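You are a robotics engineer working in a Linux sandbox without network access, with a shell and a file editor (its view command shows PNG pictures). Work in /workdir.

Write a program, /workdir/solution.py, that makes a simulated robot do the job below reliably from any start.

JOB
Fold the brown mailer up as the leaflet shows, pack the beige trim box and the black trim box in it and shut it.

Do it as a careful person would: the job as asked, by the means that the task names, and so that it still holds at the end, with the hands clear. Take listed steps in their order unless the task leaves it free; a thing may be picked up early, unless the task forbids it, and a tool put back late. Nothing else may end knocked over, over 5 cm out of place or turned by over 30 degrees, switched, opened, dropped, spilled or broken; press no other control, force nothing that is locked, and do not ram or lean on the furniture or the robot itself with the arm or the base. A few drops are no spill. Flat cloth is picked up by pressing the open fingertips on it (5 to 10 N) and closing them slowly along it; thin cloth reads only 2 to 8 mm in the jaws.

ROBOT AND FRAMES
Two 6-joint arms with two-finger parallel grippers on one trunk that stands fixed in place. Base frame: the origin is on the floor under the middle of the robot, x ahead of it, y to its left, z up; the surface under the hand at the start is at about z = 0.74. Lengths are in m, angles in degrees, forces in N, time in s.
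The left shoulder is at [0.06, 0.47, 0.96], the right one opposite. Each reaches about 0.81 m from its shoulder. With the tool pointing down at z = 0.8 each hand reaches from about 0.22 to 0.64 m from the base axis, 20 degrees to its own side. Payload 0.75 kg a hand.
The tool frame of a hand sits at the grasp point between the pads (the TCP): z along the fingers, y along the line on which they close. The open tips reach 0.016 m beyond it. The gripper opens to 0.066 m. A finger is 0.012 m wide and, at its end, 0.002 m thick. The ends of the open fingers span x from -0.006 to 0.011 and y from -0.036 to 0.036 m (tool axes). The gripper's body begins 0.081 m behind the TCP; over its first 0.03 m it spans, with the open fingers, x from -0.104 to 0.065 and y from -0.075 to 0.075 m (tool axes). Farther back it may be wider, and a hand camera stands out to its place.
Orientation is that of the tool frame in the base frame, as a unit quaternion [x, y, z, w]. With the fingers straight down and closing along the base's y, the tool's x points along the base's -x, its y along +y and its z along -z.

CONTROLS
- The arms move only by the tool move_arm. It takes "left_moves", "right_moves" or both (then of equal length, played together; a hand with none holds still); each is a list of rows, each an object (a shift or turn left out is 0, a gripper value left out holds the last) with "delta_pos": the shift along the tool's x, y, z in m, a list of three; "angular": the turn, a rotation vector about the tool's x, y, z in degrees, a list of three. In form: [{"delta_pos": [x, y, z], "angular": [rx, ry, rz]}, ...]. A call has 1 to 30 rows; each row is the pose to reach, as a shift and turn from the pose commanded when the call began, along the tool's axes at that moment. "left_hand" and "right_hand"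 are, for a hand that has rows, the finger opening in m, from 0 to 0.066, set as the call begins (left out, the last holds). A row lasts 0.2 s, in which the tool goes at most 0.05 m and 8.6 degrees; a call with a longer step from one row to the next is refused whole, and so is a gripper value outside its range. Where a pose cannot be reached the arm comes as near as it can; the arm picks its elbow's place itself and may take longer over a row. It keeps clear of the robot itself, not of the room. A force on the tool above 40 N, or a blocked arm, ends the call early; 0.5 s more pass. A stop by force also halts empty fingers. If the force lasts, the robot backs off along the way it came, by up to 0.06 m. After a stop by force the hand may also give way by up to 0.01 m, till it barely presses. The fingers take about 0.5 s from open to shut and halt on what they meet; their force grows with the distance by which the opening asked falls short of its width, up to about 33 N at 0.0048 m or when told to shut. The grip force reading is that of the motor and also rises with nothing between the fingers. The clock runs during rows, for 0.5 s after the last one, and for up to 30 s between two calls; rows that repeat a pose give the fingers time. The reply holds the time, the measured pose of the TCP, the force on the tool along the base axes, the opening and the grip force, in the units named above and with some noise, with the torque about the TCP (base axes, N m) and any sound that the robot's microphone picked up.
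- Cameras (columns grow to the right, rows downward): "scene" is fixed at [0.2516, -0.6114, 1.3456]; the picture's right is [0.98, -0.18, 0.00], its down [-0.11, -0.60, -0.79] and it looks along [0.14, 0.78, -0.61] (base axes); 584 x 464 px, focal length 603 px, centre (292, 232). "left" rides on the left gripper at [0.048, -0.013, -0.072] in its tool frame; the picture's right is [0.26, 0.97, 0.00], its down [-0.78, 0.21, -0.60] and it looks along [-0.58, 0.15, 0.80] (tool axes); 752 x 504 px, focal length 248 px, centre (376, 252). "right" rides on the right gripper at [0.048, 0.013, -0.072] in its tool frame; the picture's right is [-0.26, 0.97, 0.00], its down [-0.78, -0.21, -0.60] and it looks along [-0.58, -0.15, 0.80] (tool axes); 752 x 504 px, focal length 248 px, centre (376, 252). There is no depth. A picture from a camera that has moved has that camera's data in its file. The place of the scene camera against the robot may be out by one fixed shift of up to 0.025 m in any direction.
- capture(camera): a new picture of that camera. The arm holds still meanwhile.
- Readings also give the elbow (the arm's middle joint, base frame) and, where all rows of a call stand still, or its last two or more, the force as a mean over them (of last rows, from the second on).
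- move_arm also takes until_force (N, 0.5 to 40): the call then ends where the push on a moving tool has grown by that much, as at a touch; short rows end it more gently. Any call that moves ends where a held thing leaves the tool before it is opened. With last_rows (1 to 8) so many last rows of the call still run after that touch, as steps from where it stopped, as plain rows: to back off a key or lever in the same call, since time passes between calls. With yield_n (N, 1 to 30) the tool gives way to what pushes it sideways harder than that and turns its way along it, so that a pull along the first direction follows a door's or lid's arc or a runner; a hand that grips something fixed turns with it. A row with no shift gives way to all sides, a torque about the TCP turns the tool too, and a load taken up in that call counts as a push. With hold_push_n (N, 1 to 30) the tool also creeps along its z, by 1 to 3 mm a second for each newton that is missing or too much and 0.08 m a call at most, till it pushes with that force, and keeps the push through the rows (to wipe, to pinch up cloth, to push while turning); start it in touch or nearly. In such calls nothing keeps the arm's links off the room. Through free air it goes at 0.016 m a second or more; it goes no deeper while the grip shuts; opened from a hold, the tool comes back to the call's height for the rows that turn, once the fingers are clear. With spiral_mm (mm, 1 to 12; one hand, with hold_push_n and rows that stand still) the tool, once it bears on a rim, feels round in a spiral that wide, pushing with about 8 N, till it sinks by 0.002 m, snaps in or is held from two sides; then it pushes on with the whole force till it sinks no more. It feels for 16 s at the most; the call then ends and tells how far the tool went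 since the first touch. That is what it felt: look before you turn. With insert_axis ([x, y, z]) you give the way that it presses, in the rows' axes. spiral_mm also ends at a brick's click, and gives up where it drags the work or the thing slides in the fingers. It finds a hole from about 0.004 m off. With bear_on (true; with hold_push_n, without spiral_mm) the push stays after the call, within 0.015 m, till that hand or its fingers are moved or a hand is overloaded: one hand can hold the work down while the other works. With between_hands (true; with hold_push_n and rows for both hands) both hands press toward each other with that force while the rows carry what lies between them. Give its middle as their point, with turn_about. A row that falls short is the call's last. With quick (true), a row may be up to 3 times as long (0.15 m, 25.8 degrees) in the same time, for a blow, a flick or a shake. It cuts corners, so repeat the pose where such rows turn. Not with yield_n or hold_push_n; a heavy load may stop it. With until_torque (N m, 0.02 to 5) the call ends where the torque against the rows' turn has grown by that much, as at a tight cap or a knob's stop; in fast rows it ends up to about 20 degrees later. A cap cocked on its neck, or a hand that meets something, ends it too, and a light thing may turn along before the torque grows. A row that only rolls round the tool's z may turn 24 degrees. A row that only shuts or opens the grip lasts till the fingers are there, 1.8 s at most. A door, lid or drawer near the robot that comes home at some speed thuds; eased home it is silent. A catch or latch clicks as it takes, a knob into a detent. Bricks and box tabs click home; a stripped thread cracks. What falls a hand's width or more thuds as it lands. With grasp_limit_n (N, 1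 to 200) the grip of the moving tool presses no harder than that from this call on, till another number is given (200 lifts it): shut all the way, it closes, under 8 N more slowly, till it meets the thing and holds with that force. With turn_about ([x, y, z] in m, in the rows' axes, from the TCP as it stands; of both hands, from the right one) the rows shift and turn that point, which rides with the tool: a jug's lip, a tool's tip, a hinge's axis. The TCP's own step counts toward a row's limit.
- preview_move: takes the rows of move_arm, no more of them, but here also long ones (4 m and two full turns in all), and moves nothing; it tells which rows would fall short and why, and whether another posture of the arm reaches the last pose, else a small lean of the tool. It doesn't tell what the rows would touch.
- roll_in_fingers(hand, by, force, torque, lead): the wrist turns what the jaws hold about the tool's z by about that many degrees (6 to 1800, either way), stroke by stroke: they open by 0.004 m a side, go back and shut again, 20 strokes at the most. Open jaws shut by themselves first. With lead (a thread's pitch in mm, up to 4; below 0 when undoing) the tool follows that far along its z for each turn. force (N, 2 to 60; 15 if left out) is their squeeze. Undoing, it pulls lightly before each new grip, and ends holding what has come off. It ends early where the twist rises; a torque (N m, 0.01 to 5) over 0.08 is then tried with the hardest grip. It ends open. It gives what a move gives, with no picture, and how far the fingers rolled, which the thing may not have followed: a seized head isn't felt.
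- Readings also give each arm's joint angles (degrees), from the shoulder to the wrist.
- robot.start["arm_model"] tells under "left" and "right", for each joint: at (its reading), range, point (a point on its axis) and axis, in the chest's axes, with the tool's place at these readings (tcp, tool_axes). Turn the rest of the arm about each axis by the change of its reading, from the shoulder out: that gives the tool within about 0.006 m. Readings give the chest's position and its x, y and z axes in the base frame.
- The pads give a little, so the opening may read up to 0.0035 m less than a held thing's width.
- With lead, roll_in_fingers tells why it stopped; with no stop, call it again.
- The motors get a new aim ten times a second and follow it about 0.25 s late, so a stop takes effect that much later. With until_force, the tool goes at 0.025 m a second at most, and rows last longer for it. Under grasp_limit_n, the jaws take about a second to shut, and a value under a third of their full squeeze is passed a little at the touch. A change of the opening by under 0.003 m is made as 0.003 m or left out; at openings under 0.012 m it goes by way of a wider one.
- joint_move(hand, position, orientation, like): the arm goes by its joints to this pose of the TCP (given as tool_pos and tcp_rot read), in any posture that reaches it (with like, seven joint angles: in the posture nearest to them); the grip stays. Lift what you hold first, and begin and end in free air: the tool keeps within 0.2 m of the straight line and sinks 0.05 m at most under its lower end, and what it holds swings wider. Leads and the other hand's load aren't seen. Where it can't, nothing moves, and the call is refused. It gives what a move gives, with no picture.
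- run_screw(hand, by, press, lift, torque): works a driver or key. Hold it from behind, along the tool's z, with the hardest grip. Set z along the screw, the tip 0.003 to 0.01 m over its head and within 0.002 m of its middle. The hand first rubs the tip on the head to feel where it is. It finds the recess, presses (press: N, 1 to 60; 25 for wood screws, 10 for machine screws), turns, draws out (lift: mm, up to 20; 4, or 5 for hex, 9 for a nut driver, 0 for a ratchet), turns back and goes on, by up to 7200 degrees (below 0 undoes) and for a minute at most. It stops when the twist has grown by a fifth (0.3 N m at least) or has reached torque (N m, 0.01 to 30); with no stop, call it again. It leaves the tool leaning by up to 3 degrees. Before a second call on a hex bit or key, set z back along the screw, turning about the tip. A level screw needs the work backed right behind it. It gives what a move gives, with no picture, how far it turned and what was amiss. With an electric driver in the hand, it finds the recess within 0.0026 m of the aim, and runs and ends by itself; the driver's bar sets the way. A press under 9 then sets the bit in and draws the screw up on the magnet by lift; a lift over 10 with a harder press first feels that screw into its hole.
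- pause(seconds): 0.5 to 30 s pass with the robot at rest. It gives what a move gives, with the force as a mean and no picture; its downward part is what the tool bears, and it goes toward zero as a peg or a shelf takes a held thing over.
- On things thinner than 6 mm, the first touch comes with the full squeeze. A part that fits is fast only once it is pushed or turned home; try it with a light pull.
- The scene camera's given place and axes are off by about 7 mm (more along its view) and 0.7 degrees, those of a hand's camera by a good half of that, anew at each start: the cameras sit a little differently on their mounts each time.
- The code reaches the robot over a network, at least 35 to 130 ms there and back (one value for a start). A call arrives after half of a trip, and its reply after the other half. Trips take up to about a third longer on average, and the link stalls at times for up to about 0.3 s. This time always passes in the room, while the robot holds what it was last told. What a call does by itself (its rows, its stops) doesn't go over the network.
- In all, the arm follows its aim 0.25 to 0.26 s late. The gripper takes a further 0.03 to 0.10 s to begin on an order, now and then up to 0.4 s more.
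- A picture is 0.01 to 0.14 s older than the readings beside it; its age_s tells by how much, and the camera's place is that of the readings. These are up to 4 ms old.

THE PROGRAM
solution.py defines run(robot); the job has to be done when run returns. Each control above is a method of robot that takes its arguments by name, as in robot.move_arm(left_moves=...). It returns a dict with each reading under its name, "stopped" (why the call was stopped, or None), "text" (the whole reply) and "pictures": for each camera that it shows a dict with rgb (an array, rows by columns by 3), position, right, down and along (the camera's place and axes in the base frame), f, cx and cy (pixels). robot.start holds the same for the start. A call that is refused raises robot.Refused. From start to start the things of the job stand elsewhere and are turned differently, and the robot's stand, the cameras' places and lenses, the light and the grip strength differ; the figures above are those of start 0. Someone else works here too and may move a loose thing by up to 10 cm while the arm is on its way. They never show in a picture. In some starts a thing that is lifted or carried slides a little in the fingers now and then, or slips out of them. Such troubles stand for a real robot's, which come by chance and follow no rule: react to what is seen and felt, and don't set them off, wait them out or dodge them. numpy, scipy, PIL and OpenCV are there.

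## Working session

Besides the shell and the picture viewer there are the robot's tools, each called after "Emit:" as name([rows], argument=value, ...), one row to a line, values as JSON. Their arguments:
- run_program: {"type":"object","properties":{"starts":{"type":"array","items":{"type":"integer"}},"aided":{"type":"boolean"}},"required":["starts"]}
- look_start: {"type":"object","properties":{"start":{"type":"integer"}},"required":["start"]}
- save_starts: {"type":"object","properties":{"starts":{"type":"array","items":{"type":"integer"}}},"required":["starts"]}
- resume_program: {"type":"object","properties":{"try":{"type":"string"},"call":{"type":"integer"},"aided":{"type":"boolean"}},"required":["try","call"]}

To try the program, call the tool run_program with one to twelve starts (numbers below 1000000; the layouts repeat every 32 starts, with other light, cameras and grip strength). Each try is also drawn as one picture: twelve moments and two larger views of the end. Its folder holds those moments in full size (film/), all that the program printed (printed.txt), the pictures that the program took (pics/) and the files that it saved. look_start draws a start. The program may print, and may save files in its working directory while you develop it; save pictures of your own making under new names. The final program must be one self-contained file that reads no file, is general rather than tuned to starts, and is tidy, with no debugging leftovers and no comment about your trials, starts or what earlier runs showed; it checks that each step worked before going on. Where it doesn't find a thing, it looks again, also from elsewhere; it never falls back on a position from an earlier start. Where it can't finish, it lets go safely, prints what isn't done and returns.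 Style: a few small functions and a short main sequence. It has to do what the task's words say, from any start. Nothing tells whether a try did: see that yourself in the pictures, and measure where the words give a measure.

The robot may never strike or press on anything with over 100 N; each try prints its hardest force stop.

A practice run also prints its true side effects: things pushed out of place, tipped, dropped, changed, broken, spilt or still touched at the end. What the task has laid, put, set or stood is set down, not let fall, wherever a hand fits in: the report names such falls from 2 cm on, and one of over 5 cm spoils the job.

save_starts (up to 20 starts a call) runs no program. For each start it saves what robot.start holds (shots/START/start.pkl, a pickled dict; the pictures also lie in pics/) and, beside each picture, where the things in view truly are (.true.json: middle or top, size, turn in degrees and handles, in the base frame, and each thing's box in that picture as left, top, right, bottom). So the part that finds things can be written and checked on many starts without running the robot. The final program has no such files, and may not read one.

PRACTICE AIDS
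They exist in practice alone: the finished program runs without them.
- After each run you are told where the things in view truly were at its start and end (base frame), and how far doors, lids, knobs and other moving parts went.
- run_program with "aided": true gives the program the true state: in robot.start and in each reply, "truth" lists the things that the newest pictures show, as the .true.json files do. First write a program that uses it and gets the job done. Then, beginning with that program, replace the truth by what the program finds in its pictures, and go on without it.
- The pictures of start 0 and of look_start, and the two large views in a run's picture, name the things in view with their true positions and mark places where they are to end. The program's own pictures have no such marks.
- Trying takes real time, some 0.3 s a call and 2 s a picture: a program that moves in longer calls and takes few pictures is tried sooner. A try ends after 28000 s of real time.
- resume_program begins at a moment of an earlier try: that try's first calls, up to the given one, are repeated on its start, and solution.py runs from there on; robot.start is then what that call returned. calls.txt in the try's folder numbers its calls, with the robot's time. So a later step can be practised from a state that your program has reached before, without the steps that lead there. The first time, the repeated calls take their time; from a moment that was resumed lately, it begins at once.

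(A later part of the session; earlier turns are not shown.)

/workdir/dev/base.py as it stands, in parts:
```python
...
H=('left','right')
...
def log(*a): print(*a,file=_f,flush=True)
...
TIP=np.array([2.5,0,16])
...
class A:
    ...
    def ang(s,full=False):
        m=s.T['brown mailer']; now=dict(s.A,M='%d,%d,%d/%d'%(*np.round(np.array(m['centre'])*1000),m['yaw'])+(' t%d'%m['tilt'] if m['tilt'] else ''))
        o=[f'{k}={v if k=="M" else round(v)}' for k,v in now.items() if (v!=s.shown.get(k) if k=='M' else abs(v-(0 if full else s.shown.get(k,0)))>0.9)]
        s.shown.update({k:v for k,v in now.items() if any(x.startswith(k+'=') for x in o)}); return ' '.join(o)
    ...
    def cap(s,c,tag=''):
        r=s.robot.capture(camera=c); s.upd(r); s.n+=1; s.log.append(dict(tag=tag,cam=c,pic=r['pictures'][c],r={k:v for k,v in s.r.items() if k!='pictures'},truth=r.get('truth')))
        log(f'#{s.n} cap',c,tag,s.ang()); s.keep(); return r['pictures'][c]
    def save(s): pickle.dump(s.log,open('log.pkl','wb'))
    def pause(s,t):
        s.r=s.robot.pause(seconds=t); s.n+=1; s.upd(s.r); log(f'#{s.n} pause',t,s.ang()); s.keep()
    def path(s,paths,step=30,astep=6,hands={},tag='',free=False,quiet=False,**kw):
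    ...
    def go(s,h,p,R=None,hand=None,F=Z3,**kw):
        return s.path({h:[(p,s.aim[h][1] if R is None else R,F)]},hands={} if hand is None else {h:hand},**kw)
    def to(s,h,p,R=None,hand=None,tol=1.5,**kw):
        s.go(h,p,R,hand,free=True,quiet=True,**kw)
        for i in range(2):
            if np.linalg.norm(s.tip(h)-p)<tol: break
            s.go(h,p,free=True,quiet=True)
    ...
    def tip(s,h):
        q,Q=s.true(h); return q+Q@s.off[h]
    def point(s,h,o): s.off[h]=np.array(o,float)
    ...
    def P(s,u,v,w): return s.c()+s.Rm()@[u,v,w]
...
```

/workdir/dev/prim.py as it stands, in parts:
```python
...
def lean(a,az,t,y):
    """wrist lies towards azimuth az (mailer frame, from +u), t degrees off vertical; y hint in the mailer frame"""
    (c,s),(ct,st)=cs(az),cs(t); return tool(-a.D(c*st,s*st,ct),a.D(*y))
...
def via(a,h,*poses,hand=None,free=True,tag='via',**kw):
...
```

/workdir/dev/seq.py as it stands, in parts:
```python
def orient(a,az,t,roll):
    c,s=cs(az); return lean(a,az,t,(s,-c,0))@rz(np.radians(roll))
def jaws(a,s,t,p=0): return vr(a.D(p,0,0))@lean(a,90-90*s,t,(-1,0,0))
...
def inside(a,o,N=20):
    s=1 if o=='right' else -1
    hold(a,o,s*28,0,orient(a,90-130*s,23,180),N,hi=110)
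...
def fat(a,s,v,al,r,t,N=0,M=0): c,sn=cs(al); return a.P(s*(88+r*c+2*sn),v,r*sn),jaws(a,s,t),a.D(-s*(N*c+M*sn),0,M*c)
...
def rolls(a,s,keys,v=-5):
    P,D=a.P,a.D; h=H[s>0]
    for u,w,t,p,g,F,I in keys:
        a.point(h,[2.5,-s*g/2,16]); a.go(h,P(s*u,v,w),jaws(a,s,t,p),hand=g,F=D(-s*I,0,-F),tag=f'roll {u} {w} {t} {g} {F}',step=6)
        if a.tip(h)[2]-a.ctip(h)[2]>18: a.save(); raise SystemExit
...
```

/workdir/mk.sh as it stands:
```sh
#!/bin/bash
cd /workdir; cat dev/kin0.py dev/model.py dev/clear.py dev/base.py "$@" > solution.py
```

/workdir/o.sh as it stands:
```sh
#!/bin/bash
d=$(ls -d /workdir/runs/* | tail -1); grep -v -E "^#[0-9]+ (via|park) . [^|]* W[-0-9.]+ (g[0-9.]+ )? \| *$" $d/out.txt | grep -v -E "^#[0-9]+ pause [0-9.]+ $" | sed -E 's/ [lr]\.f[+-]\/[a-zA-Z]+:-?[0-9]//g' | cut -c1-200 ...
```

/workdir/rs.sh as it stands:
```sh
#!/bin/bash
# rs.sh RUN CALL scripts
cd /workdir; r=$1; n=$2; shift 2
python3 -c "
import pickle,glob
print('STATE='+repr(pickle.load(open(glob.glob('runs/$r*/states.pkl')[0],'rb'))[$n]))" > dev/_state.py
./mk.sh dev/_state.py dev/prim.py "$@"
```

Emit:
resume_program(try="056_start18", call=295, aided=true)

```text
start 18: the program ran to its end; ended at 588 s after 10 calls; force stops 0; side effects: ml box left side is still touched; ml box left inner is still touched; ml box right front ear is still touched; ml box right back ear is still touched; picture: runs/060_start18/film.png
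truly, at the start (base frame, m): brown mailer middle [0.35, 0.003, 0.741], turned -99.0 degrees; trim box middle [0.355, -0.294, 0.75], turned -82.0 degrees; brown mailer inside top [0.354, 0.003, 0.743], turned -99.0 degrees; trim box middle [0.471, -0.305, 0.75], turned 148.0 degrees; brown mailer front wall middle [0.265, 0.017, 0.741], turned to 0.0 degrees (shut 90.0, open 0.0); brown mailer back wall middle [0.434, -0.01, 0.741], turned to -0.0 degrees (shut 90.0, open 0.0); brown mailer left outer wall middle [0.368, 0.122, 0.741], turned to -0.0 degrees (shut 90.0, open 0.0); brown mailer right outer wall middle [0.331, -0.115, 0.741], turned to -0.0 degrees (shut 90.0, open 0.0); brown mailer left front ear middle [0.283, 0.124, 0.741], turned to -0.0 degrees (shut 90.0, open 0.0); brown mailer left back ear middle [0.449, 0.098, 0.741], turned to 0.0 degrees (shut 90.0, open 0.0); brown mailer right front ear middle [0.25, -0.091, 0.741], turned to -0.0 degrees (shut 90.0, open 0.0); brown mailer right back ear middle [0.416, -0.117, 0.741], turned to 0.0 degrees (shut 90.0, open 0.0); brown mailer left wall top middle [0.373, 0.156, 0.741], turned to 0.0 degrees (shut 90.0, open 0.0); brown mailer right wall top middle [0.326, -0.15, 0.741], turned to 0.0 degrees (shut 90.0, open 0.0); brown mailer lid middle [0.517, -0.023, 0.741], turned to -0.0 degrees (shut 90.0, open 0.0); brown mailer left inner wall middle [0.379, 0.19, 0.741], turned to 0.0 degrees (shut 90.0, open 0.0)
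truly, at the end (base frame, m): brown mailer middle [0.362, 0.1, 0.741], turned -90.0 degrees; trim box middle [0.471, -0.305, 0.75], turned 148.0 degrees; brown mailer left inner wall middle [0.362, 0.182, 0.775], turned to 103.5 degrees (shut 90.0, open 0.0); brown mailer left outer wall middle [0.361, 0.189, 0.773], turned to 89.8 degrees (shut 90.0, open 0.0); brown mailer left front ear middle [0.331, 0.185, 0.772], turned to 89.5 degrees (shut 90.0, open 0.0); brown mailer left wall top middle [0.362, 0.185, 0.805], turned to 76.8 degrees (shut 90.0, open 0.0); brown mailer left back ear middle [0.392, 0.186, 0.772], turned to 89.5 degrees (shut 90.0, open 0.0); brown mailer right front ear middle [0.331, 0.007, 0.772], turned to 70.6 degrees (shut 90.0, open 0.0); brown mailer right back ear middle [0.394, 0.009, 0.772], turned to 73.6 degrees (shut 90.0, open 0.0); brown mailer right outer wall middle [0.363, -0.02, 0.742], turned to 0.8 degrees (shut 90.0, open 0.0); brown mailer right lid wing middle [0.42, 0.001, 0.857], turned to -1.4 degrees (shut 90.0, open 0.0); brown mailer front wall middle [0.308, 0.1, 0.773], turned to 90.1 degrees (shut 90.0, open 0.0); brown mailer back wall middle [0.417, 0.101, 0.773], turned to 89.2 degrees (shut 90.0, open 0.0); brown mailer left lid wing middle [0.418, 0.201, 0.857], turned to -0.3 degrees (shut 90.0, open 0.0); brown mailer lid middle [0.419, 0.101, 0.857], turned to -1.4 degrees (shut 90.0, open 0.0); brown mailer right wall top middle [0.363, -0.054, 0.742], turned to -0.0 degrees (shut 90.0, open 0.0)
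truly, parts that move: brown mailer front wall turns from 90 (shut) to 0 (open) degrees: 0 at the start, 0 to 90.1 on the way, 90.1 at the end; brown mailer back wall turns from 90 (shut) to 0 (open) degrees: -0 at the start, -0 to 89.2 on the way, 89.2 at the end; brown mailer left outer wall turns from 90 (shut) to 0 (open) degrees: -0 at the start, -0 to 89.8 on the way, 89.8 at the end; brown mailer right outer wall turns from 90 (shut) to 0 (open) degrees: -0 at the start, -0 to 0.8 on the way, 0.8 at the end; brown mailer left front ear turns from 90 (shut) to 0 (open) degrees: -0 at the start, -0 to 89.5 on the way, 89.5 at the end; brown mailer left back ear turns from 90 (shut) to 0 (open) degrees: 0 at the start, 0 to 89.5 on the way, 89.5 at the end; brown mailer right front ear turns from 90 (shut) to 0 (open) degrees: -0 at the start, -0 to 70.6 on the way, 70.6 at the end; brown mailer right back ear turns from 90 (shut) to 0 (open) degrees: 0 at the start, 0 to 73.7 on the way, 73.6 at the end
```

```bash
cd /workdir && ./o.sh
```

```text
#296 roll 89 39 70 30 28 l (-88 -11 32) e(1 -6 -7) F(-1 3 25) W2.3 g35.5 front=90 back=89 outerL=88 fearL=89 bearL=89 fearR=71 bearR=74 topL=91 lid=-1 innerL=56 innerR=14 wingR=-1 M=362,100,741/-90 | 
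#297 roll 89 45 57 22 24 l (-89 -10 40) e(0 -5 -5) F(3 5 12) W-0.6 g24.9 topL=98 innerL=53 | 
#298 roll 89 50 43 15 22 l (-89 -10 46) e(0 -4 -4) F(2 -2 11) W-1.8 g17.8 innerL=60 | 
#299 roll 89 51 28 15 20 l (-90 -9 46) e(-1 -4 -5) F(2 2 5) W-0.8 g15.9 innerL=63 | 
#300 roll 89 47 14 15 18 l (-90 -9 42) e(-1 -4 -5) F(1 -3 8) W-0.9 g16.2 topL=95 innerL=67 | 
#301 roll 89 38 5 15 16 l (-89 -7 35) e(0 -2 -3) F(-3 -4 11) W-0.2 g17.1 topL=84 innerL=82 | 
#302 roll 89 28 0 12 14 l (-89 -4 26) e(0 0 -2) F(-5 -4 8) W0.3 g13.4 outerL=90 topL=71 innerL=103 | 
#303 pinch l (-85 -4 20) e(0 1 -2) F(-1 -1 11) W-0.1 g9.0 topL=76 innerL=105 | 
#304 pause 1 topL=77 innerL=104
#305 cap left  
```

```bash
cd /workdir && python3 - <<'E'
import pickle
for r in ('060','057','046'):
    L=pickle.load(open(f'runs/{r}_start18/log.pkl','rb'))
    print(r,[k for k in L[-1]['r'].keys()]); print(L[-1]['r']['text'][:300],'...',L[-1]['r']['text'][-300:])
E
python3 - <<'E'
s=open('/workdir/dev/base.py').read()
s=s.replace("log(f'#{s.n} pause',t,s.ang())","log(f'#{s.n} pause',t,*[l for l in s.r['text'].split('\\n') if not any(l.startswith(p) for p in ('t:','left_','right_','chest','left joints','right joints','stops so'))],s.ang())")
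open('/workdir/dev/base.py','w').write(s)
E
python3 -c "
from PIL import Image
import glob
im=Image.open(sorted(glob.glob('/workdir/runs/060_start18/pics/*left.png'))[-1]).rotate(180).point(lambda v:int(255*(v/255)**0.6))
im.crop((250,140,520,470)).resize((945,1155),Image.LANCZOS).save('/workdir/pics/m.png')"
```

```text
060 ['stopped', 'text', 't', 'left_tool_pos', 'left_tcp_rot', 'left_wrist_force', 'left_mean force', 'left_torque', 'left_opening', 'left_gripper_force', 'left_joint angles', 'left_elbow', 'right_tool_pos', 'right_tcp_rot', 'right_wrist_force', 'right_mean force', 'right_torque', 'right_opening', 'right_gripper_force', 'right_joint angles', 'right_elbow', 'chest position', 'chest axes', 'truth']
t: 587.5
left_tool_pos: [0.3593, 0.2, 0.7756]
left_tcp_rot: [-0.037, 0.977, 0.01, 0.21]
left_wrist_force: [-0.8, 0.4, 10.0]
left_mean force: [-0.6, 0.38, 10.14]
left_torque: [0.16, -0.01, 0.06]
left_opening: 0.0089
left_gripper_force: 8.9
left_joint angles: [51.9, 25.4, 0.0, 120.2, -46.4, 28.4, 96.4 ... _torque: [-0.28, -0.01, -0.02]
right_opening: 0.0533
right_gripper_force: 0.0
right_joint angles: [49.1, 46.0, 0.0, 99.4, 114.0, 43.4, -145.8]
right_elbow: [0.2282, -0.2759, 1.1259]
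chest position: [-0.0003, -0.0002, 0.96]
chest axes: [[1.0, 0.0, 0.0004], [0.0, 1.0, 0.0001], [-0.0004, -0.0001, 1.0]]
057 ['stopped', 'text', 't', 'left_tool_pos', 'left_tcp_rot', 'left_wrist_force', 'left_mean force', 'left_torque', 'left_opening', 'left_gripper_force', 'left_joint angles', 'left_elbow', 'right_tool_pos', 'right_tcp_rot', 'right_wrist_force', 'right_mean force', 'right_torque', 'right_opening', 'right_gripper_force', 'right_joint angles', 'right_elbow', 'chest position', 'chest axes', 'truth']
t: 587.6
left_tool_pos: [0.362, 0.1986, 0.7819]
left_tcp_rot: [-0.039, 0.976, 0.009, 0.214]
left_wrist_force: [3.9, -4.6, -3.5]
left_mean force: [3.0, -4.18, -2.04]
left_torque: [0.16, 0.03, 0.08]
left_opening: 0.0087
left_gripper_force: 10.8
left_joint angles: [51.8, 24.7, 0.0, 119.8, -45.8, 29.0,  ... 3]
right_torque: [-0.32, -0.03, -0.1]
right_opening: 0.0536
right_gripper_force: 0.0
right_joint angles: [49.1, 46.0, 0.0, 99.4, 114.1, 43.4, -145.7]
right_elbow: [0.2282, -0.2759, 1.1259]
chest position: [-0.0002, -0.0001, 0.96]
chest axes: [[1.0, 0.0, 0.0003], [0.0, 1.0, 0.0], [-0.0003, 0.0, 1.0]]
046 ['stopped', 'text', 't', 'left_tool_pos', 'left_tcp_rot', 'left_wrist_force', 'left_mean force', 'left_torque', 'left_opening', 'left_gripper_force', 'left_joint angles', 'left_elbow', 'right_tool_pos', 'right_tcp_rot', 'right_wrist_force', 'right_mean force', 'right_torque', 'right_opening', 'right_gripper_force', 'right_joint angles', 'right_elbow', 'chest position', 'chest axes', 'truth']
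t: 479.7
left_tool_pos: [0.3583, 0.1953, 0.7863]
left_tcp_rot: [-0.031, 0.988, 0.005, 0.15]
left_wrist_force: [1.4, -3.2, -0.5]
left_mean force: [2.21, -3.1, -0.45]
left_torque: [0.1, -0.03, 0.09]
left_opening: 0.0083
left_gripper_force: 17.1
left_joint angles: [49.4, 24.2, 0.0, 116.6, -27.0, 31.5,  ... , -0.83, 0.35]
right_torque: [0.09, 0.01, 0.03]
right_opening: 0.0239
right_gripper_force: 0.1
right_joint angles: [48.5, 46.2, 0.0, 99.1, 112.9, 41.8, -145.3]
right_elbow: [0.2311, -0.2769, 1.1253]
chest position: [-0.0, -0.0001, 0.96]
chest axes: [[1.0, 0.0, 0.0], [0.0, 1.0, 0.0], [0.0, 0.0, 1.0]]
```

```bash
cd /workdir && cat > dev/r.py <<'E'
def run(robot):
    a=A(robot); P,D=a.P,a.D; h='left'; o='right'; s=-1; v=-5
    for i in range(2):
        a.go(h,P(s*83,v,24),hand=15,tag='open'); a.go(h,P(s*83,v,52),tag='rise')
        a.go(h,P(s*85,v,52),hand=0,grasp_limit_n=(12,17)[i],F=[0,0,-10],tag='pinch'); a.pause(1)
        for w in (46,38,30,22): a.go(h,P(s*85,v,w),F=[0,0,-(18,24)[i]],tag='wipe',step=2)
    a.go(h,P(s*83,v,24),hand=22,tag='open'); a.pause(1); a.cap(h)
    a.save()
E
./rs.sh 060 305 dev/seq.py dev/r.py
```

```text
(no output)
```

Emit:
resume_program(try="060_start18", call=305, aided=true)

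```text
start 18: the program ran to its end; ended at 615 s after 19 calls; force stops 0; side effects: ml box right front ear is still touched; ml box right back ear is still touched; picture: runs/061_start18/film.png
truly, at the start (base frame, m): brown mailer middle [0.35, 0.003, 0.741], turned -99.0 degrees; trim box middle [0.355, -0.294, 0.75], turned -82.0 degrees; brown mailer inside top [0.354, 0.003, 0.743], turned -99.0 degrees; trim box middle [0.471, -0.305, 0.75], turned 148.0 degrees; brown mailer front wall middle [0.265, 0.017, 0.741], turned to 0.0 degrees (shut 90.0, open 0.0); brown mailer back wall middle [0.434, -0.01, 0.741], turned to -0.0 degrees (shut 90.0, open 0.0); brown mailer left outer wall middle [0.368, 0.122, 0.741], turned to -0.0 degrees (shut 90.0, open 0.0); brown mailer right outer wall middle [0.331, -0.115, 0.741], turned to -0.0 degrees (shut 90.0, open 0.0); brown mailer left front ear middle [0.283, 0.124, 0.741], turned to -0.0 degrees (shut 90.0, open 0.0); brown mailer left back ear middle [0.449, 0.098, 0.741], turned to 0.0 degrees (shut 90.0, open 0.0); brown mailer right front ear middle [0.25, -0.091, 0.741], turned to -0.0 degrees (shut 90.0, open 0.0); brown mailer right back ear middle [0.416, -0.117, 0.741], turned to 0.0 degrees (shut 90.0, open 0.0); brown mailer left wall top middle [0.373, 0.156, 0.741], turned to 0.0 degrees (shut 90.0, open 0.0); brown mailer right wall top middle [0.326, -0.15, 0.741], turned to 0.0 degrees (shut 90.0, open 0.0); brown mailer lid middle [0.517, -0.023, 0.741], turned to -0.0 degrees (shut 90.0, open 0.0); brown mailer left inner wall middle [0.379, 0.19, 0.741], turned to 0.0 degrees (shut 90.0, open 0.0)
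truly, at the end (base frame, m): brown mailer middle [0.36, 0.101, 0.742], turned -88.0 degrees; brown mailer inside top [0.364, 0.101, 0.743], turned -88.0 degrees; trim box middle [0.471, -0.305, 0.75], turned 148.0 degrees; brown mailer left inner wall middle [0.357, 0.183, 0.775], turned to 100.5 degrees (shut 90.0, open 0.0); brown mailer left outer wall middle [0.357, 0.189, 0.773], turned to 89.7 degrees (shut 90.0, open 0.0); brown mailer left wall top middle [0.357, 0.186, 0.805], turned to 79.8 degrees (shut 90.0, open 0.0); brown mailer left front ear middle [0.326, 0.185, 0.772], turned to 89.5 degrees (shut 90.0, open 0.0); brown mailer left back ear middle [0.387, 0.187, 0.772], turned to 89.5 degrees (shut 90.0, open 0.0); brown mailer right front ear middle [0.331, 0.007, 0.772], turned to 70.4 degrees (shut 90.0, open 0.0); brown mailer right back ear middle [0.395, 0.009, 0.771], turned to 70.4 degrees (shut 90.0, open 0.0); brown mailer right outer wall middle [0.364, -0.019, 0.742], turned to 0.6 degrees (shut 90.0, open 0.0); brown mailer right lid wing middle [0.419, 0.003, 0.857], turned to -1.4 degrees (shut 90.0, open 0.0); brown mailer front wall middle [0.305, 0.099, 0.773], turned to 88.3 degrees (shut 90.0, open 0.0); brown mailer left lid wing middle [0.411, 0.203, 0.857], turned to -0.3 degrees (shut 90.0, open 0.0); brown mailer back wall middle [0.414, 0.103, 0.773], turned to 90.4 degrees (shut 90.0, open 0.0); brown mailer lid middle [0.414, 0.103, 0.857], turned to -1.2 degrees (shut 90.0, open 0.0)
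truly, parts that move: brown mailer front wall turns from 90 (shut) to 0 (open) degrees: 0 at the start, 0 to 90.1 on the way, 88.3 at the end; brown mailer back wall turns from 90 (shut) to 0 (open) degrees: -0 at the start, -0 to 90.4 on the way, 90.4 at the end; brown mailer left outer wall turns from 90 (shut) to 0 (open) degrees: -0 at the start, -0 to 90.3 on the way, 89.7 at the end; brown mailer right outer wall turns from 90 (shut) to 0 (open) degrees: -0 at the start, -0 to 0.8 on the way, 0.6 at the end; brown mailer left front ear turns from 90 (shut) to 0 (open) degrees: -0 at the start, -0 to 89.8 on the way, 89.5 at the end; brown mailer left back ear turns from 90 (shut) to 0 (open) degrees: 0 at the start, 0 to 89.8 on the way, 89.5 at the end; brown mailer right front ear turns from 90 (shut) to 0 (open) degrees: -0 at the start, -0 to 71.4 on the way, 70.4 at the end; brown mailer right back ear turns from 90 (shut) to 0 (open) degrees: 0 at the start, 0 to 74.8 on the way, 70.4 at the end
```

```bash
cd /workdir && ./o.sh
```

```text
#306 open l (-82 0 27) e(2 6 3) F(-1 -0 -6) W1.3 g15.0 front=90 back=89 outerL=90 fearL=90 bearL=90 fearR=71 bearR=74 topL=77 lid=-1 innerL=102 innerR=14 wingR=-1 M=362,100,741/-90 |
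#307 rise l (-82 0 55) e(1 5 3) F(-1 -0 -5) W0.6 g14.9 M=362,100,742/-90 |
#308 pinch l (-85 1 55) e(0 6 3) F(2 2 15) W0.6 g8.9 heard: click, click topL=80 innerL=101 M=362,100,741/-90 | 
#310 wipe l (-85 -1 45) e(0 4 -1) F(2 3 12) W1.0 g9.0  | 
#311 wipe l (-85 -2 36) e(-0 3 -2) F(3 2 13) W0.3 g9.3  | 
#312 wipe l (-85 -2 29) e(0 3 -1) F(1 2 14) W0.3 g9.3  | 
#313 wipe l (-85 -4 20) e(-0 2 -2) F(1 1 13) W0.3 g9.1  | 
#314 open l (-82 3 27) e(1 6 3) F(-1 0 -4) W1.3 g15.2 M=362,100,742/-89 |
#315 rise l (-82 3 56) e(2 8 4) F(2 2 -6) W1.9 g15.0 bearR=75 M=362,100,742/-89 t1 |
#316 pinch l (-84 1 55) e(0 6 3) F(0 5 9) W1.0 g8.8 bearR=73 M=362,100,741/-89 | 
#318 wipe l (-85 -1 44) e(-0 4 -2) F(5 6 17) W1.0 g9.0  | 
#319 wipe l (-85 -2 36) e(-0 3 -2) F(3 4 18) W1.0 g9.2  | 
#320 wipe l (-85 -3 27) e(0 2 -3) F(2 3 18) W0.6 g9.1  | 
#321 wipe l (-85 -4 18) e(0 1 -4) F(2 1 19) W0.3 g9.2  | 
#322 open l (-80 4 28) e(2 5 4) F(-1 -0 -6) W0.9 g21.8 front=88 back=90 bearR=70 M=360,101,742/-88 |
#324 cap left  
```

```bash
cd /workdir && cat >> dev/seq.py <<'E'
def flap_up(a,s,v=-5):
    P,D=a.P,a.D; h=H[s>0]
    a.point(h,TIP); via(a,h,(P(s*234,v,60),jaws(a,s,32)),hand=0,free=False,grasp_limit_n=200)
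    a.to(h,P(s*232,v,5)); a.go(h,P(s*215,v,4),step=6,F=D(-s*1,0,0),tag='in')
    a.path({h:[fat(a,s,v,*k) for k in ((12,122,32,1.5),(25,117,36,1.5),(40,104,44),(55,80,52),(70,60,55,0,2),(80,56,58,0,2))]},step=8,tag='raise')
def flap_in(a,s,v=-5):
    P,D=a.P,a.D; h=H[s>0]
    rolls(a,s,((100,54,62,0,26,0,1),(97,52,64,0,52,0,1),(90,50,64,0,52,0,2),(90,36,64,0,52,1,3),(90,25,65,0,52,2,3),(90,36,67,0,40,3,3),(89,43,69,0,30,6,3),(89,41,70,0,30,16,4),(89,39,70,0,30,28,7),
      (89,45,57,2,22,24,3),(89,50,43,5,15,22,2),(89,51,28,12,15,20,1),(89,48,14,20,15,18,0),(89,44,3,25,12,16,0)),v)
    a.point(h,TIP); a.go(h,P(s*85,v,42),jaws(a,s,0,25),hand=0,grasp_limit_n=10,F=[0,0,-14],tag='pinch')
    a.go(h,P(s*85,v,22),F=[0,0,-14],tag='wipe',step=2); a.pause(.5)
    a.go(h,P(s*83,v,24),hand=15,tag='open'); a.go(h,P(s*83,v,52),tag='rise')
    a.go(h,P(s*85,v,52),hand=0,grasp_limit_n=12,F=[0,0,-12],tag='pinch'); a.pause(1)
    a.go(h,P(s*85,v,55),hand=30,tag='open'); a.go(h,P(s*85,v,100),tag='rise')
E
cat > dev/r.py <<'E'
def run(robot):
    a=A(robot); P,D=a.P,a.D; h='right'; o='left'; s=1; v=-5
    a.point(o,TIP); a.go(o,P(-85,v,110),tag='up')
    a.go(h,a.tip(h)+[0,0,3],hand=66,quiet=True); a.go(h,P(70,0,90),tag='up'); via(a,h,(P(135,-15,120),orient(a,0,45,90)),(P(190,-20,130),lean(a,0,8,(-1,0,0))),free=False)
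    inside(a,o); flap_up(a,s); flap_in(a,s); a.cap(h); a.cap('scene')
    a.save()
E
./rs.sh 061 324 dev/seq.py dev/r.py
```

```text
(no output)
```

Emit:
resume_program(try="061_start18", call=324, aided=true)

```text
start 18: the program ran to its end; ended at 670 s after 24 calls; force stops 0; side effects: ml box is still touched; ml box right inner is still touched; picture: runs/062_start18/film.png
truly, at the start (base frame, m): brown mailer middle [0.35, 0.003, 0.741], turned -99.0 degrees; trim box middle [0.355, -0.294, 0.75], turned -82.0 degrees; brown mailer inside top [0.354, 0.003, 0.743], turned -99.0 degrees; trim box middle [0.471, -0.305, 0.75], turned 148.0 degrees; brown mailer front wall middle [0.265, 0.017, 0.741], turned to 0.0 degrees (shut 90.0, open 0.0); brown mailer back wall middle [0.434, -0.01, 0.741], turned to -0.0 degrees (shut 90.0, open 0.0); brown mailer left outer wall middle [0.368, 0.122, 0.741], turned to -0.0 degrees (shut 90.0, open 0.0); brown mailer right outer wall middle [0.331, -0.115, 0.741], turned to -0.0 degrees (shut 90.0, open 0.0); brown mailer left front ear middle [0.283, 0.124, 0.741], turned to -0.0 degrees (shut 90.0, open 0.0); brown mailer left back ear middle [0.449, 0.098, 0.741], turned to 0.0 degrees (shut 90.0, open 0.0); brown mailer right front ear middle [0.25, -0.091, 0.741], turned to -0.0 degrees (shut 90.0, open 0.0); brown mailer right back ear middle [0.416, -0.117, 0.741], turned to 0.0 degrees (shut 90.0, open 0.0); brown mailer left wall top middle [0.373, 0.156, 0.741], turned to 0.0 degrees (shut 90.0, open 0.0); brown mailer right wall top middle [0.326, -0.15, 0.741], turned to 0.0 degrees (shut 90.0, open 0.0); brown mailer lid middle [0.517, -0.023, 0.741], turned to -0.0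 degrees (shut 90.0, open 0.0); brown mailer left inner wall middle [0.379, 0.19, 0.741], turned to 0.0 degrees (shut 90.0, open 0.0)
truly, at the end (base frame, m): brown mailer middle [0.359, 0.114, 0.741], turned -89.0 degrees; trim box middle [0.355, -0.294, 0.75], turned -82.0 degrees; brown mailer inside top [0.363, 0.114, 0.743], turned -89.0 degrees; trim box middle [0.471, -0.305, 0.75], turned 148.0 degrees; brown mailer left inner wall middle [0.358, 0.195, 0.775], turned to 100.5 degrees (shut 90.0, open 0.0); brown mailer front wall middle [0.304, 0.112, 0.773], turned to 88.0 degrees (shut 90.0, open 0.0); brown mailer left outer wall middle [0.358, 0.202, 0.773], turned to 89.7 degrees (shut 90.0, open 0.0); brown mailer left front ear middle [0.327, 0.198, 0.772], turned to 89.5 degrees (shut 90.0, open 0.0); brown mailer left back ear middle [0.389, 0.199, 0.773], turned to 89.5 degrees (shut 90.0, open 0.0); brown mailer right lid wing middle [0.421, 0.015, 0.857], turned to -1.4 degrees (shut 90.0, open 0.0); brown mailer back wall middle [0.415, 0.115, 0.773], turned to 87.6 degrees (shut 90.0, open 0.0); brown mailer right front ear middle [0.328, 0.019, 0.772], turned to 67.6 degrees (shut 90.0, open 0.0); brown mailer left wall top middle [0.358, 0.199, 0.805], turned to 79.8 degrees (shut 90.0, open 0.0); brown mailer right back ear middle [0.395, 0.02, 0.772], turned to 66.9 degrees (shut 90.0, open 0.0); brown mailer right outer wall middle [0.362, -0.006, 0.741], turned to -0.0 degrees (shut 90.0, open 0.0); brown mailer right inner wall middle [0.363, -0.058, 0.769], turned to 65.9 degrees (shut 90.0, open 0.0)
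truly, parts that move: brown mailer front wall turns from 90 (shut) to 0 (open) degrees: 0 at the start, 0 to 90.1 on the way, 88 at the end; brown mailer back wall turns from 90 (shut) to 0 (open) degrees: -0 at the start, -0 to 90.4 on the way, 87.6 at the end; brown mailer left outer wall turns from 90 (shut) to 0 (open) degrees: -0 at the start, -0 to 90.3 on the way, 89.7 at the end; brown mailer right outer wall turns from 90 (shut) to 0 (open) degrees: -0 at the start, -0 to 0.8 on the way, -0 at the end; brown mailer left front ear turns from 90 (shut) to 0 (open) degrees: -0 at the start, -0 to 89.8 on the way, 89.5 at the end; brown mailer left back ear turns from 90 (shut) to 0 (open) degrees: 0 at the start, 0 to 89.8 on the way, 89.5 at the end; brown mailer right front ear turns from 90 (shut) to 0 (open) degrees: -0 at the start, -0 to 71.4 on the way, 67.6 at the end; brown mailer right back ear turns from 90 (shut) to 0 (open) degrees: 0 at the start, 0 to 74.8 on the way, 66.9 at the end
```

```bash
cd /workdir && ./o.sh
```

```text
#325 up l (-84 2 114) e(1 7 4) F(0 0 -5) W0.9 g21.8 front=88 back=90 outerL=90 fearL=90 bearL=90 fearR=70 bearR=70 topL=80 lid=-1 innerL=100 innerR=14 wingR=-1 M=360,101,742/-88 | 
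#327 up r (68 0 88) e(-2 0 -2) F(-5 4 -6) W-0.2 front=87 back=87 bearR=67 M=361,102,741/-88 | 
#330 via l (-60 -5 108) e(2 3 4) F(-5 -6 2) W-1.8 g0.0 q(3 30 -180)  | 
#331 via l (-31 2 114) e(2 4 5) F(-1 -2 2) W-1.5 g0.0 q(3 30 -180)  | 
#332 via l (-27 4 115) e(1 4 5) F(-5 -5 -0) W-2.2 g0.0 q(3 30 -180)  | 
#338 press l (-24 3 4) e(4 3 1) F(7 5 19) W-4.3 q(4 12 178) M=360,111,741/-89 | 
#343 in r (217 -5 5) e(1 0 1) F(7 -5 5) W1.5 innerR=14 M=360,112,741/-89 |
#344 raise r (96 -9 58) e(-4 -4 2) F(5 -4 4) W0.3 innerR=52 | 
#345 roll 100 54 62 26 0 r (96 -10 54) e(-4 -5 0) F(-1 1 3) W-0.8 g26.0  |
#346 roll 97 52 64 52 0 r (95 -6 52) e(-2 -2 0) F(4 -3 2) W0.6 g52.0 fearR=68 M=359,112,741/-89 |
#347 roll 90 50 64 52 0 r (90 -4 55) e(-0 1 5) F(11 -7 12) W2.0 g52.0 innerR=57 | 
#348 roll 90 36 64 52 1 r (83 -3 63) e(-9 2 27) F(18 -12 29) W1.7 g52.0 innerR=65 M=359,114,741/-89 | 
```

```bash
cd /workdir; ls; ls dev; wc -l dev/*.py *.py; cat mk.sh rs.sh o.sh
```

```text
cal006.pkl
dev
ev.py
geo.py
lay.py
mk.sh
mont.py
o.sh
pics
plan.py
rect.py
rs.sh
runs
shots
solution.py
start0
t1.py
t10.py
t2.py
t3.py
t4.py
t5.py
t6.py
t7.py
t8.py
t9.py
_state.py
base.py
clear.py
e1.py
e10.py
e11.py
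e12.py
e13.py
e14.py
e2.py
e3.py
e4.py
e5.py
e6.py
e7.py
e8.py
e9.py
kin0.py
model.py
prim.py
r.py
seq.py
trk0.py
     1 dev/_state.py
   108 dev/base.py
    48 dev/clear.py
    24 dev/e1.py
    19 dev/e10.py
    10 dev/e11.py
     9 dev/e12.py
    16 dev/e13.py
    15 dev/e14.py
    30 dev/e2.py
    17 dev/e3.py
    30 dev/e4.py
    20 dev/e5.py
    11 dev/e6.py
    17 dev/e7.py
    30 dev/e8.py
    11 dev/e9.py
    20 dev/kin0.py
    23 dev/model.py
    38 dev/prim.py
     6 dev/r.py
   120 dev/seq.py
    59 dev/trk0.py
    52 ev.py
    26 geo.py
    19 lay.py
    17 mont.py
    30 plan.py
    14 rect.py
   364 solution.py
    16 t1.py
    13 t10.py
    11 t2.py
    17 t3.py
    32 t4.py
    22 t5.py
    22 t6.py
    21 t7.py
    10 t8.py
    32 t9.py
  1400 total
#!/bin/bash
cd /workdir; cat dev/kin0.py dev/model.py dev/clear.py dev/base.py "$@" > solution.py
#!/bin/bash
# rs.sh RUN CALL scripts
cd /workdir; r=$1; n=$2; shift 2
python3 -c "
import pickle,glob
print('STATE='+repr(pickle.load(open(glob.glob('runs/$r*/states.pkl')[0],'rb'))[$n]))" > dev/_state.py
./mk.sh dev/_state.py dev/prim.py "$@"
#!/bin/bash
d=$(ls -d /workdir/runs/* | tail -1); grep -v -E "^#[0-9]+ (via|park) . [^|]* W[-0-9.]+ (g[0-9.]+ )? \| *$" $d/out.txt | grep -v -E "^#[0-9]+ pause [0-9.]+ $" | sed -E 's/ [lr]\.f[+-]\/[a-zA-Z]+:-?[0-9]//g' | cut -c1-200 | tail -${1:-200}; tail -5 $d/printed.txt
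```

```bash
cd /workdir; cat dev/base.py; cat dev/kin0.py
```

```text
import numpy as np, pickle, cv2
np.set_printoptions(suppress=True,precision=2,linewidth=200)
H=('left','right')
_f=open('out.txt','w')
def log(*a): print(*a,file=_f,flush=True)
def fmt(v,n=0): return '('+' '.join(f'{x:.{n}f}' for x in v)+')'
def pose(r,h): return np.array(r[h+'_tool_pos'])*1000, Rot.from_quat(r[h+'_tcp_rot']).as_matrix()
def tool(z,y):
    z=np.array(z,float);z/=np.linalg.norm(z);y=np.array(y,float);y=y-z*(y@z);y/=np.linalg.norm(y)
    return np.c_[np.cross(y,z),y,z]
def cs(a): return np.cos(np.radians(a)),np.sin(np.radians(a))
def rv(R): return Rot.from_matrix(R).as_rotvec(degrees=True)
def vr(v): return Rot.from_rotvec(v,degrees=True).as_matrix()
TIP=np.array([2.5,0,16])
BAND=np.array([.08,.52,.38,.15,.2,.3]); KP=np.array([80,230,235,50,70,28.])
OFF={'left':np.array([1.87,0.27,0.16,-3.36,-1.91,1.22]),'right':np.array([-2.45,0.58,-1.35,4.23,3.96,-1.21])}
SHORT={'front wall':'front','back wall':'back','lid':'lid','tuck flap':'tuck'}
for n,s_ in (('left','L'),('right','R')):
    for k,v in {'front ear':'fear','back ear':'bear','outer wall':'outer','wall top':'top','inner wall':'inner','lid wing':'wing'}.items(): SHORT[n+' '+k]=v+s_
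Z3=np.zeros(3)
def bend(h,q,pt,F):
    _,_,o,ax=fk(h,q,True); return np.degrees(np.cross(ax,pt-o)@F/1000/KP)
class A:
    def __init__(s,robot):
        s.robot=robot; s.r=robot.start; s.log=[]
        s.cmd={h:pose(s.r,h) for h in H}; s.off={h:TIP for h in H}
        s.aim={h:s.true(h) for h in H}; s.dir={h:np.zeros(6) for h in H}; s.q={h:jq(s.r,h) for h in H}; s.F={h:Z3 for h in H}; s.b={h:np.zeros(6) for h in H}
        s.T={}; s.A={}; s.shown={}; s.upd(s.r); s.bias={h:np.zeros(6) for h in H}; s.n=0; s.states={}
        if 'STATE' in globals(): s.__dict__.update(pickle.loads(STATE))
    def keep(s):
        s.states[s.n]=pickle.dumps({k:getattr(s,k) for k in 'cmd off aim dir q F b T A bias n'.split()}); pickle.dump(s.states,open('states.pkl','wb'))
    def true(s,h): return fk(h,jq(s.r,h)+OFF[h])
    def upd(s,r):
        for t in r.get('truth',[]):
            s.T[t['name']]=t
            if 'now' in t: s.A[SHORT[t['name'][13:]]]=t['now']
    def ang(s,full=False):
        m=s.T['brown mailer']; now=dict(s.A,M='%d,%d,%d/%d'%(*np.round(np.array(m['centre'])*1000),m['yaw'])+(' t%d'%m['tilt'] if m['tilt'] else ''))
        o=[f'{k}={v if k=="M" else round(v)}' for k,v in now.items() if (v!=s.shown.get(k) if k=='M' else abs(v-(0 if full else s.shown.get(k,0)))>0.9)]
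        s.shown.update({k:v for k,v in now.items() if any(x.startswith(k+'=') for x in o)}); return ' '.join(o)
    def near(s,lim=4):
        c=clearance({h:handpts(h,*s.true(h),s.r[h+'_opening']*1000,jq(s.r,h)+OFF[h]) for h in H},s.c(),s.Rm(),s.A,lim)
        return ' '.join(f'{k}:{v:.0f}' for k,v in c.items() if not(k[2]=='f' and s.F['left' if k[0]=='l' else 'right'][2]<-9))
    def cap(s,c,tag=''):
        r=s.robot.capture(camera=c); s.upd(r); s.n+=1; s.log.append(dict(tag=tag,cam=c,pic=r['pictures'][c],r={k:v for k,v in s.r.items() if k!='pictures'},truth=r.get('truth')))
        log(f'#{s.n} cap',c,tag,s.ang()); s.keep(); return r['pictures'][c]
    def save(s): pickle.dump(s.log,open('log.pkl','wb'))
    def pause(s,t):
        s.r=s.robot.pause(seconds=t); s.n+=1; s.upd(s.r); log(f'#{s.n} pause',t,*[l for l in s.r['text'].split('\n') if not any(l.startswith(p) for p in ('t:','left_','right_','chest','left joints','right joints','stops so'))],s.ang()); s.keep()
    def path(s,paths,step=30,astep=6,hands={},tag='',free=False,quiet=False,**kw):
        if free:
            paths={h:v+v[-1:] for h,v in paths.items()}
            for h in paths: s.q[h]=jq(s.r,h)
        n=len(next(iter(paths.values()))); rows={h:[] for h in paths}
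        prev={h:(s.ctip(h),s.aim[h][1],s.F[h]) for h in paths}
        for i in range(n):
            tg={h:(np.array(paths[h][i][0],float),paths[h][i][1],np.array(paths[h][i][2],float) if len(paths[h][i])>2 else Z3) for h in paths}
            k=int(max(max(1,np.ceil(np.linalg.norm(tg[h][0]-prev[h][0])/step-1e-6),np.ceil(np.linalg.norm(rv(prev[h][1].T@tg[h][1]))/astep-1e-6),np.ceil(np.linalg.norm(tg[h][2]-prev[h][2])/3.5-1e-6)) for h in paths))
            for h in paths:
                v=rv(prev[h][1].T@tg[h][1])
                for j in range(1,k+1):
                    R=prev[h][1]@vr(v*j/k); pt=prev[h][0]+(tg[h][0]-prev[h][0])*j/k; p=pt-R@s.off[h]; F=prev[h][2]+(tg[h][2]-prev[h][2])*j/k
                    qs=[ik(h,p,R,f) for f in (0,1)]
                    if qs[0] is None: log('UNREACH',h,p); s.save(); raise SystemExit
                    q=min(qs,key=lambda q:abs(q-OFF[h]-s.q[h]).sum())-OFF[h]; b=bend(h,q+OFF[h],pt,F)
                    s.dir[h]=np.clip(s.dir[h]+(q-s.q[h]+(b-s.b[h]))/0.15,-1,1); s.q[h]=q; s.b[h]=b
                    rows[h].append((fk(h,q-s.bias[h]+BAND*s.dir[h]+b),(p,R),F))
            prev=tg
        N=len(next(iter(rows.values())))
        for i in range(0,N,30):
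            a={}
            for h in paths:
                p0,R0=s.cmd[h]
                a[h+'_moves']=[dict(delta_pos=list(R0.T@(p-p0)/1000),angular=list(rv(R0.T@R))) for (p,R),_,_ in rows[h][i:i+30]]
                if h in hands: a[h+'_hand']=hands[h]/1000
            s.r=s.robot.move_arm(**a,**kw); s.upd(s.r); s.n+=1
            extra=[l for l in s.r['text'].split('\n') if not any(l.startswith(p) for p in ('t:','left_','right_','chest','left joints','right joints','stops so'))]
            for h in paths:
                s.cmd[h],s.aim[h],s.F[h]=rows[h][i:i+30][-1]
                if not quiet or extra: log(f'#{s.n}',tag,h[0],fmt(s.loc(s.tip(h))),'e'+fmt(s.Rm().T@(s.tip(h)-s.ctip(h))),'F'+fmt(s.Rm().T@s.r[h+'_wrist_force']),'W%.1f'%s.waist(h),*(['g%.1f'%(s.r[h+'_opening']*1000)] if h in hands or 1<s.r[h+'_opening']*1000<65.5 else []),*(['q'+fmt(s.q[h][3:])] if abs(s.q[h][4])<15 or abs(s.q[h][5])>155 else []),*extra,s.ang(),'|',s.near(2) if h==list(paths)[-1] else '')
                if 'short' in s.r['text']: log(s.q[h]); s.save(); raise SystemExit
            if s.r['stopped']:
                for h in H: s.cmd[h]=pose(s.r,h); s.aim[h]=s.true(h); s.q[h]=jq(s.r,h); s.F[h]=Z3; s.b[h]=np.zeros(6)
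            s.keep()
            if s.r['stopped']: break
        if free and not s.r['stopped']:
            for h in paths: s.bias[h]+=0.7*np.clip(jq(s.r,h)-s.q[h],-1,1)
        s.keep(); return s.r
    def go(s,h,p,R=None,hand=None,F=Z3,**kw):
        return s.path({h:[(p,s.aim[h][1] if R is None else R,F)]},hands={} if hand is None else {h:hand},**kw)
    def to(s,h,p,R=None,hand=None,tol=1.5,**kw):
        s.go(h,p,R,hand,free=True,quiet=True,**kw)
        for i in range(2):
            if np.linalg.norm(s.tip(h)-p)<tol: break
            s.go(h,p,free=True,quiet=True)
    def waist(s,h):
        q=ik(h,*s.cmd[h])[0]; p=s.tip(h)-[60,470 if h=='left' else -470,0]
        return 80*np.radians(q-jq(s.r,h)[0])/np.hypot(*p[:2])*1000
    def tip(s,h):
        q,Q=s.true(h); return q+Q@s.off[h]
    def point(s,h,o): s.off[h]=np.array(o,float)
    def ctip(s,h):
        q,Q=s.aim[h]; return q+Q@s.off[h]
    def Rm(s): return rz(np.radians(s.T['brown mailer']['yaw']))
    def c(s): return np.r_[np.array(s.T['brown mailer']['centre'][:2])*1000,740]
    def loc(s,p): return np.round(s.Rm().T@(p-s.c()),1)
    def P(s,u,v,w): return s.c()+s.Rm()@[u,v,w]
    def D(s,u,v,w): return s.Rm()@[u,v,w]
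import numpy as np
from scipy.spatial.transform import Rotation as Rot
def rx(a): c,s=np.cos(a),np.sin(a); return np.array([[1,0,0],[0,c,-s],[0,s,c]])
def ry(a): c,s=np.cos(a),np.sin(a); return np.array([[c,0,s],[0,1,0],[-s,0,c]])
def rz(a): c,s=np.cos(a),np.sin(a); return np.array([[c,-s,0],[s,c,0],[0,0,1]])
def fk(h,q,full=False):
    s=-1 if h=='left' else 1; q=np.radians(q)
    sh=np.array([60,-470*s,960.]); R1=rz(s*q[0]); R2=R1@ry(q[1]); el=sh+R2@[59.55,0,300]
    R3=R2@ry(q[2]); wr=el+R3@[0,0,300]; R4=R3@rz(s*q[3]); R5=R4@ry(q[4]); R6=R5@rz(s*q[5]); p=wr+R6@[0,0,199.7]
    if full: return p,R6,np.array([sh,sh,el,wr,wr,wr]),np.array([[0,0,s],R1[:,1],R1[:,1],s*R3[:,2],R4[:,1],s*R5[:,2]])
    return p,R6
def ik(h,p,R,flip=False):
    s=-1 if h=='left' else 1
    w=p-199.7*R[:,2]-np.array([60,-470*s,960.]); a=np.arctan2(w[1],w[0]); r=np.hypot(w[0],w[1]); d=np.hypot(r,w[2]); L=np.hypot(59.55,300)
    if d>L+300: return None
    o=np.arctan2(59.55,300); q2=np.arctan2(r,w[2])-np.arccos((L*L+d*d-9e4)/(2*L*d))-o; q3=np.pi-np.arccos((L*L+9e4-d*d)/(600*L))+o
    M=(rz(a)@ry(q2+q3)).T@R; q5=np.arccos(np.clip(M[2,2],-1,1)); q4=np.arctan2(M[1,2],M[0,2]); q6=np.arctan2(M[2,1],-M[2,0])
    if flip: q5=-q5; q4-=np.pi*np.sign(q4); q6-=np.pi*np.sign(q6)
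    return np.degrees([s*a,q2,q3,s*q4,q5,s*q6])
def jq(r,h): return np.delete(r[h+'_joint angles'],2)
```

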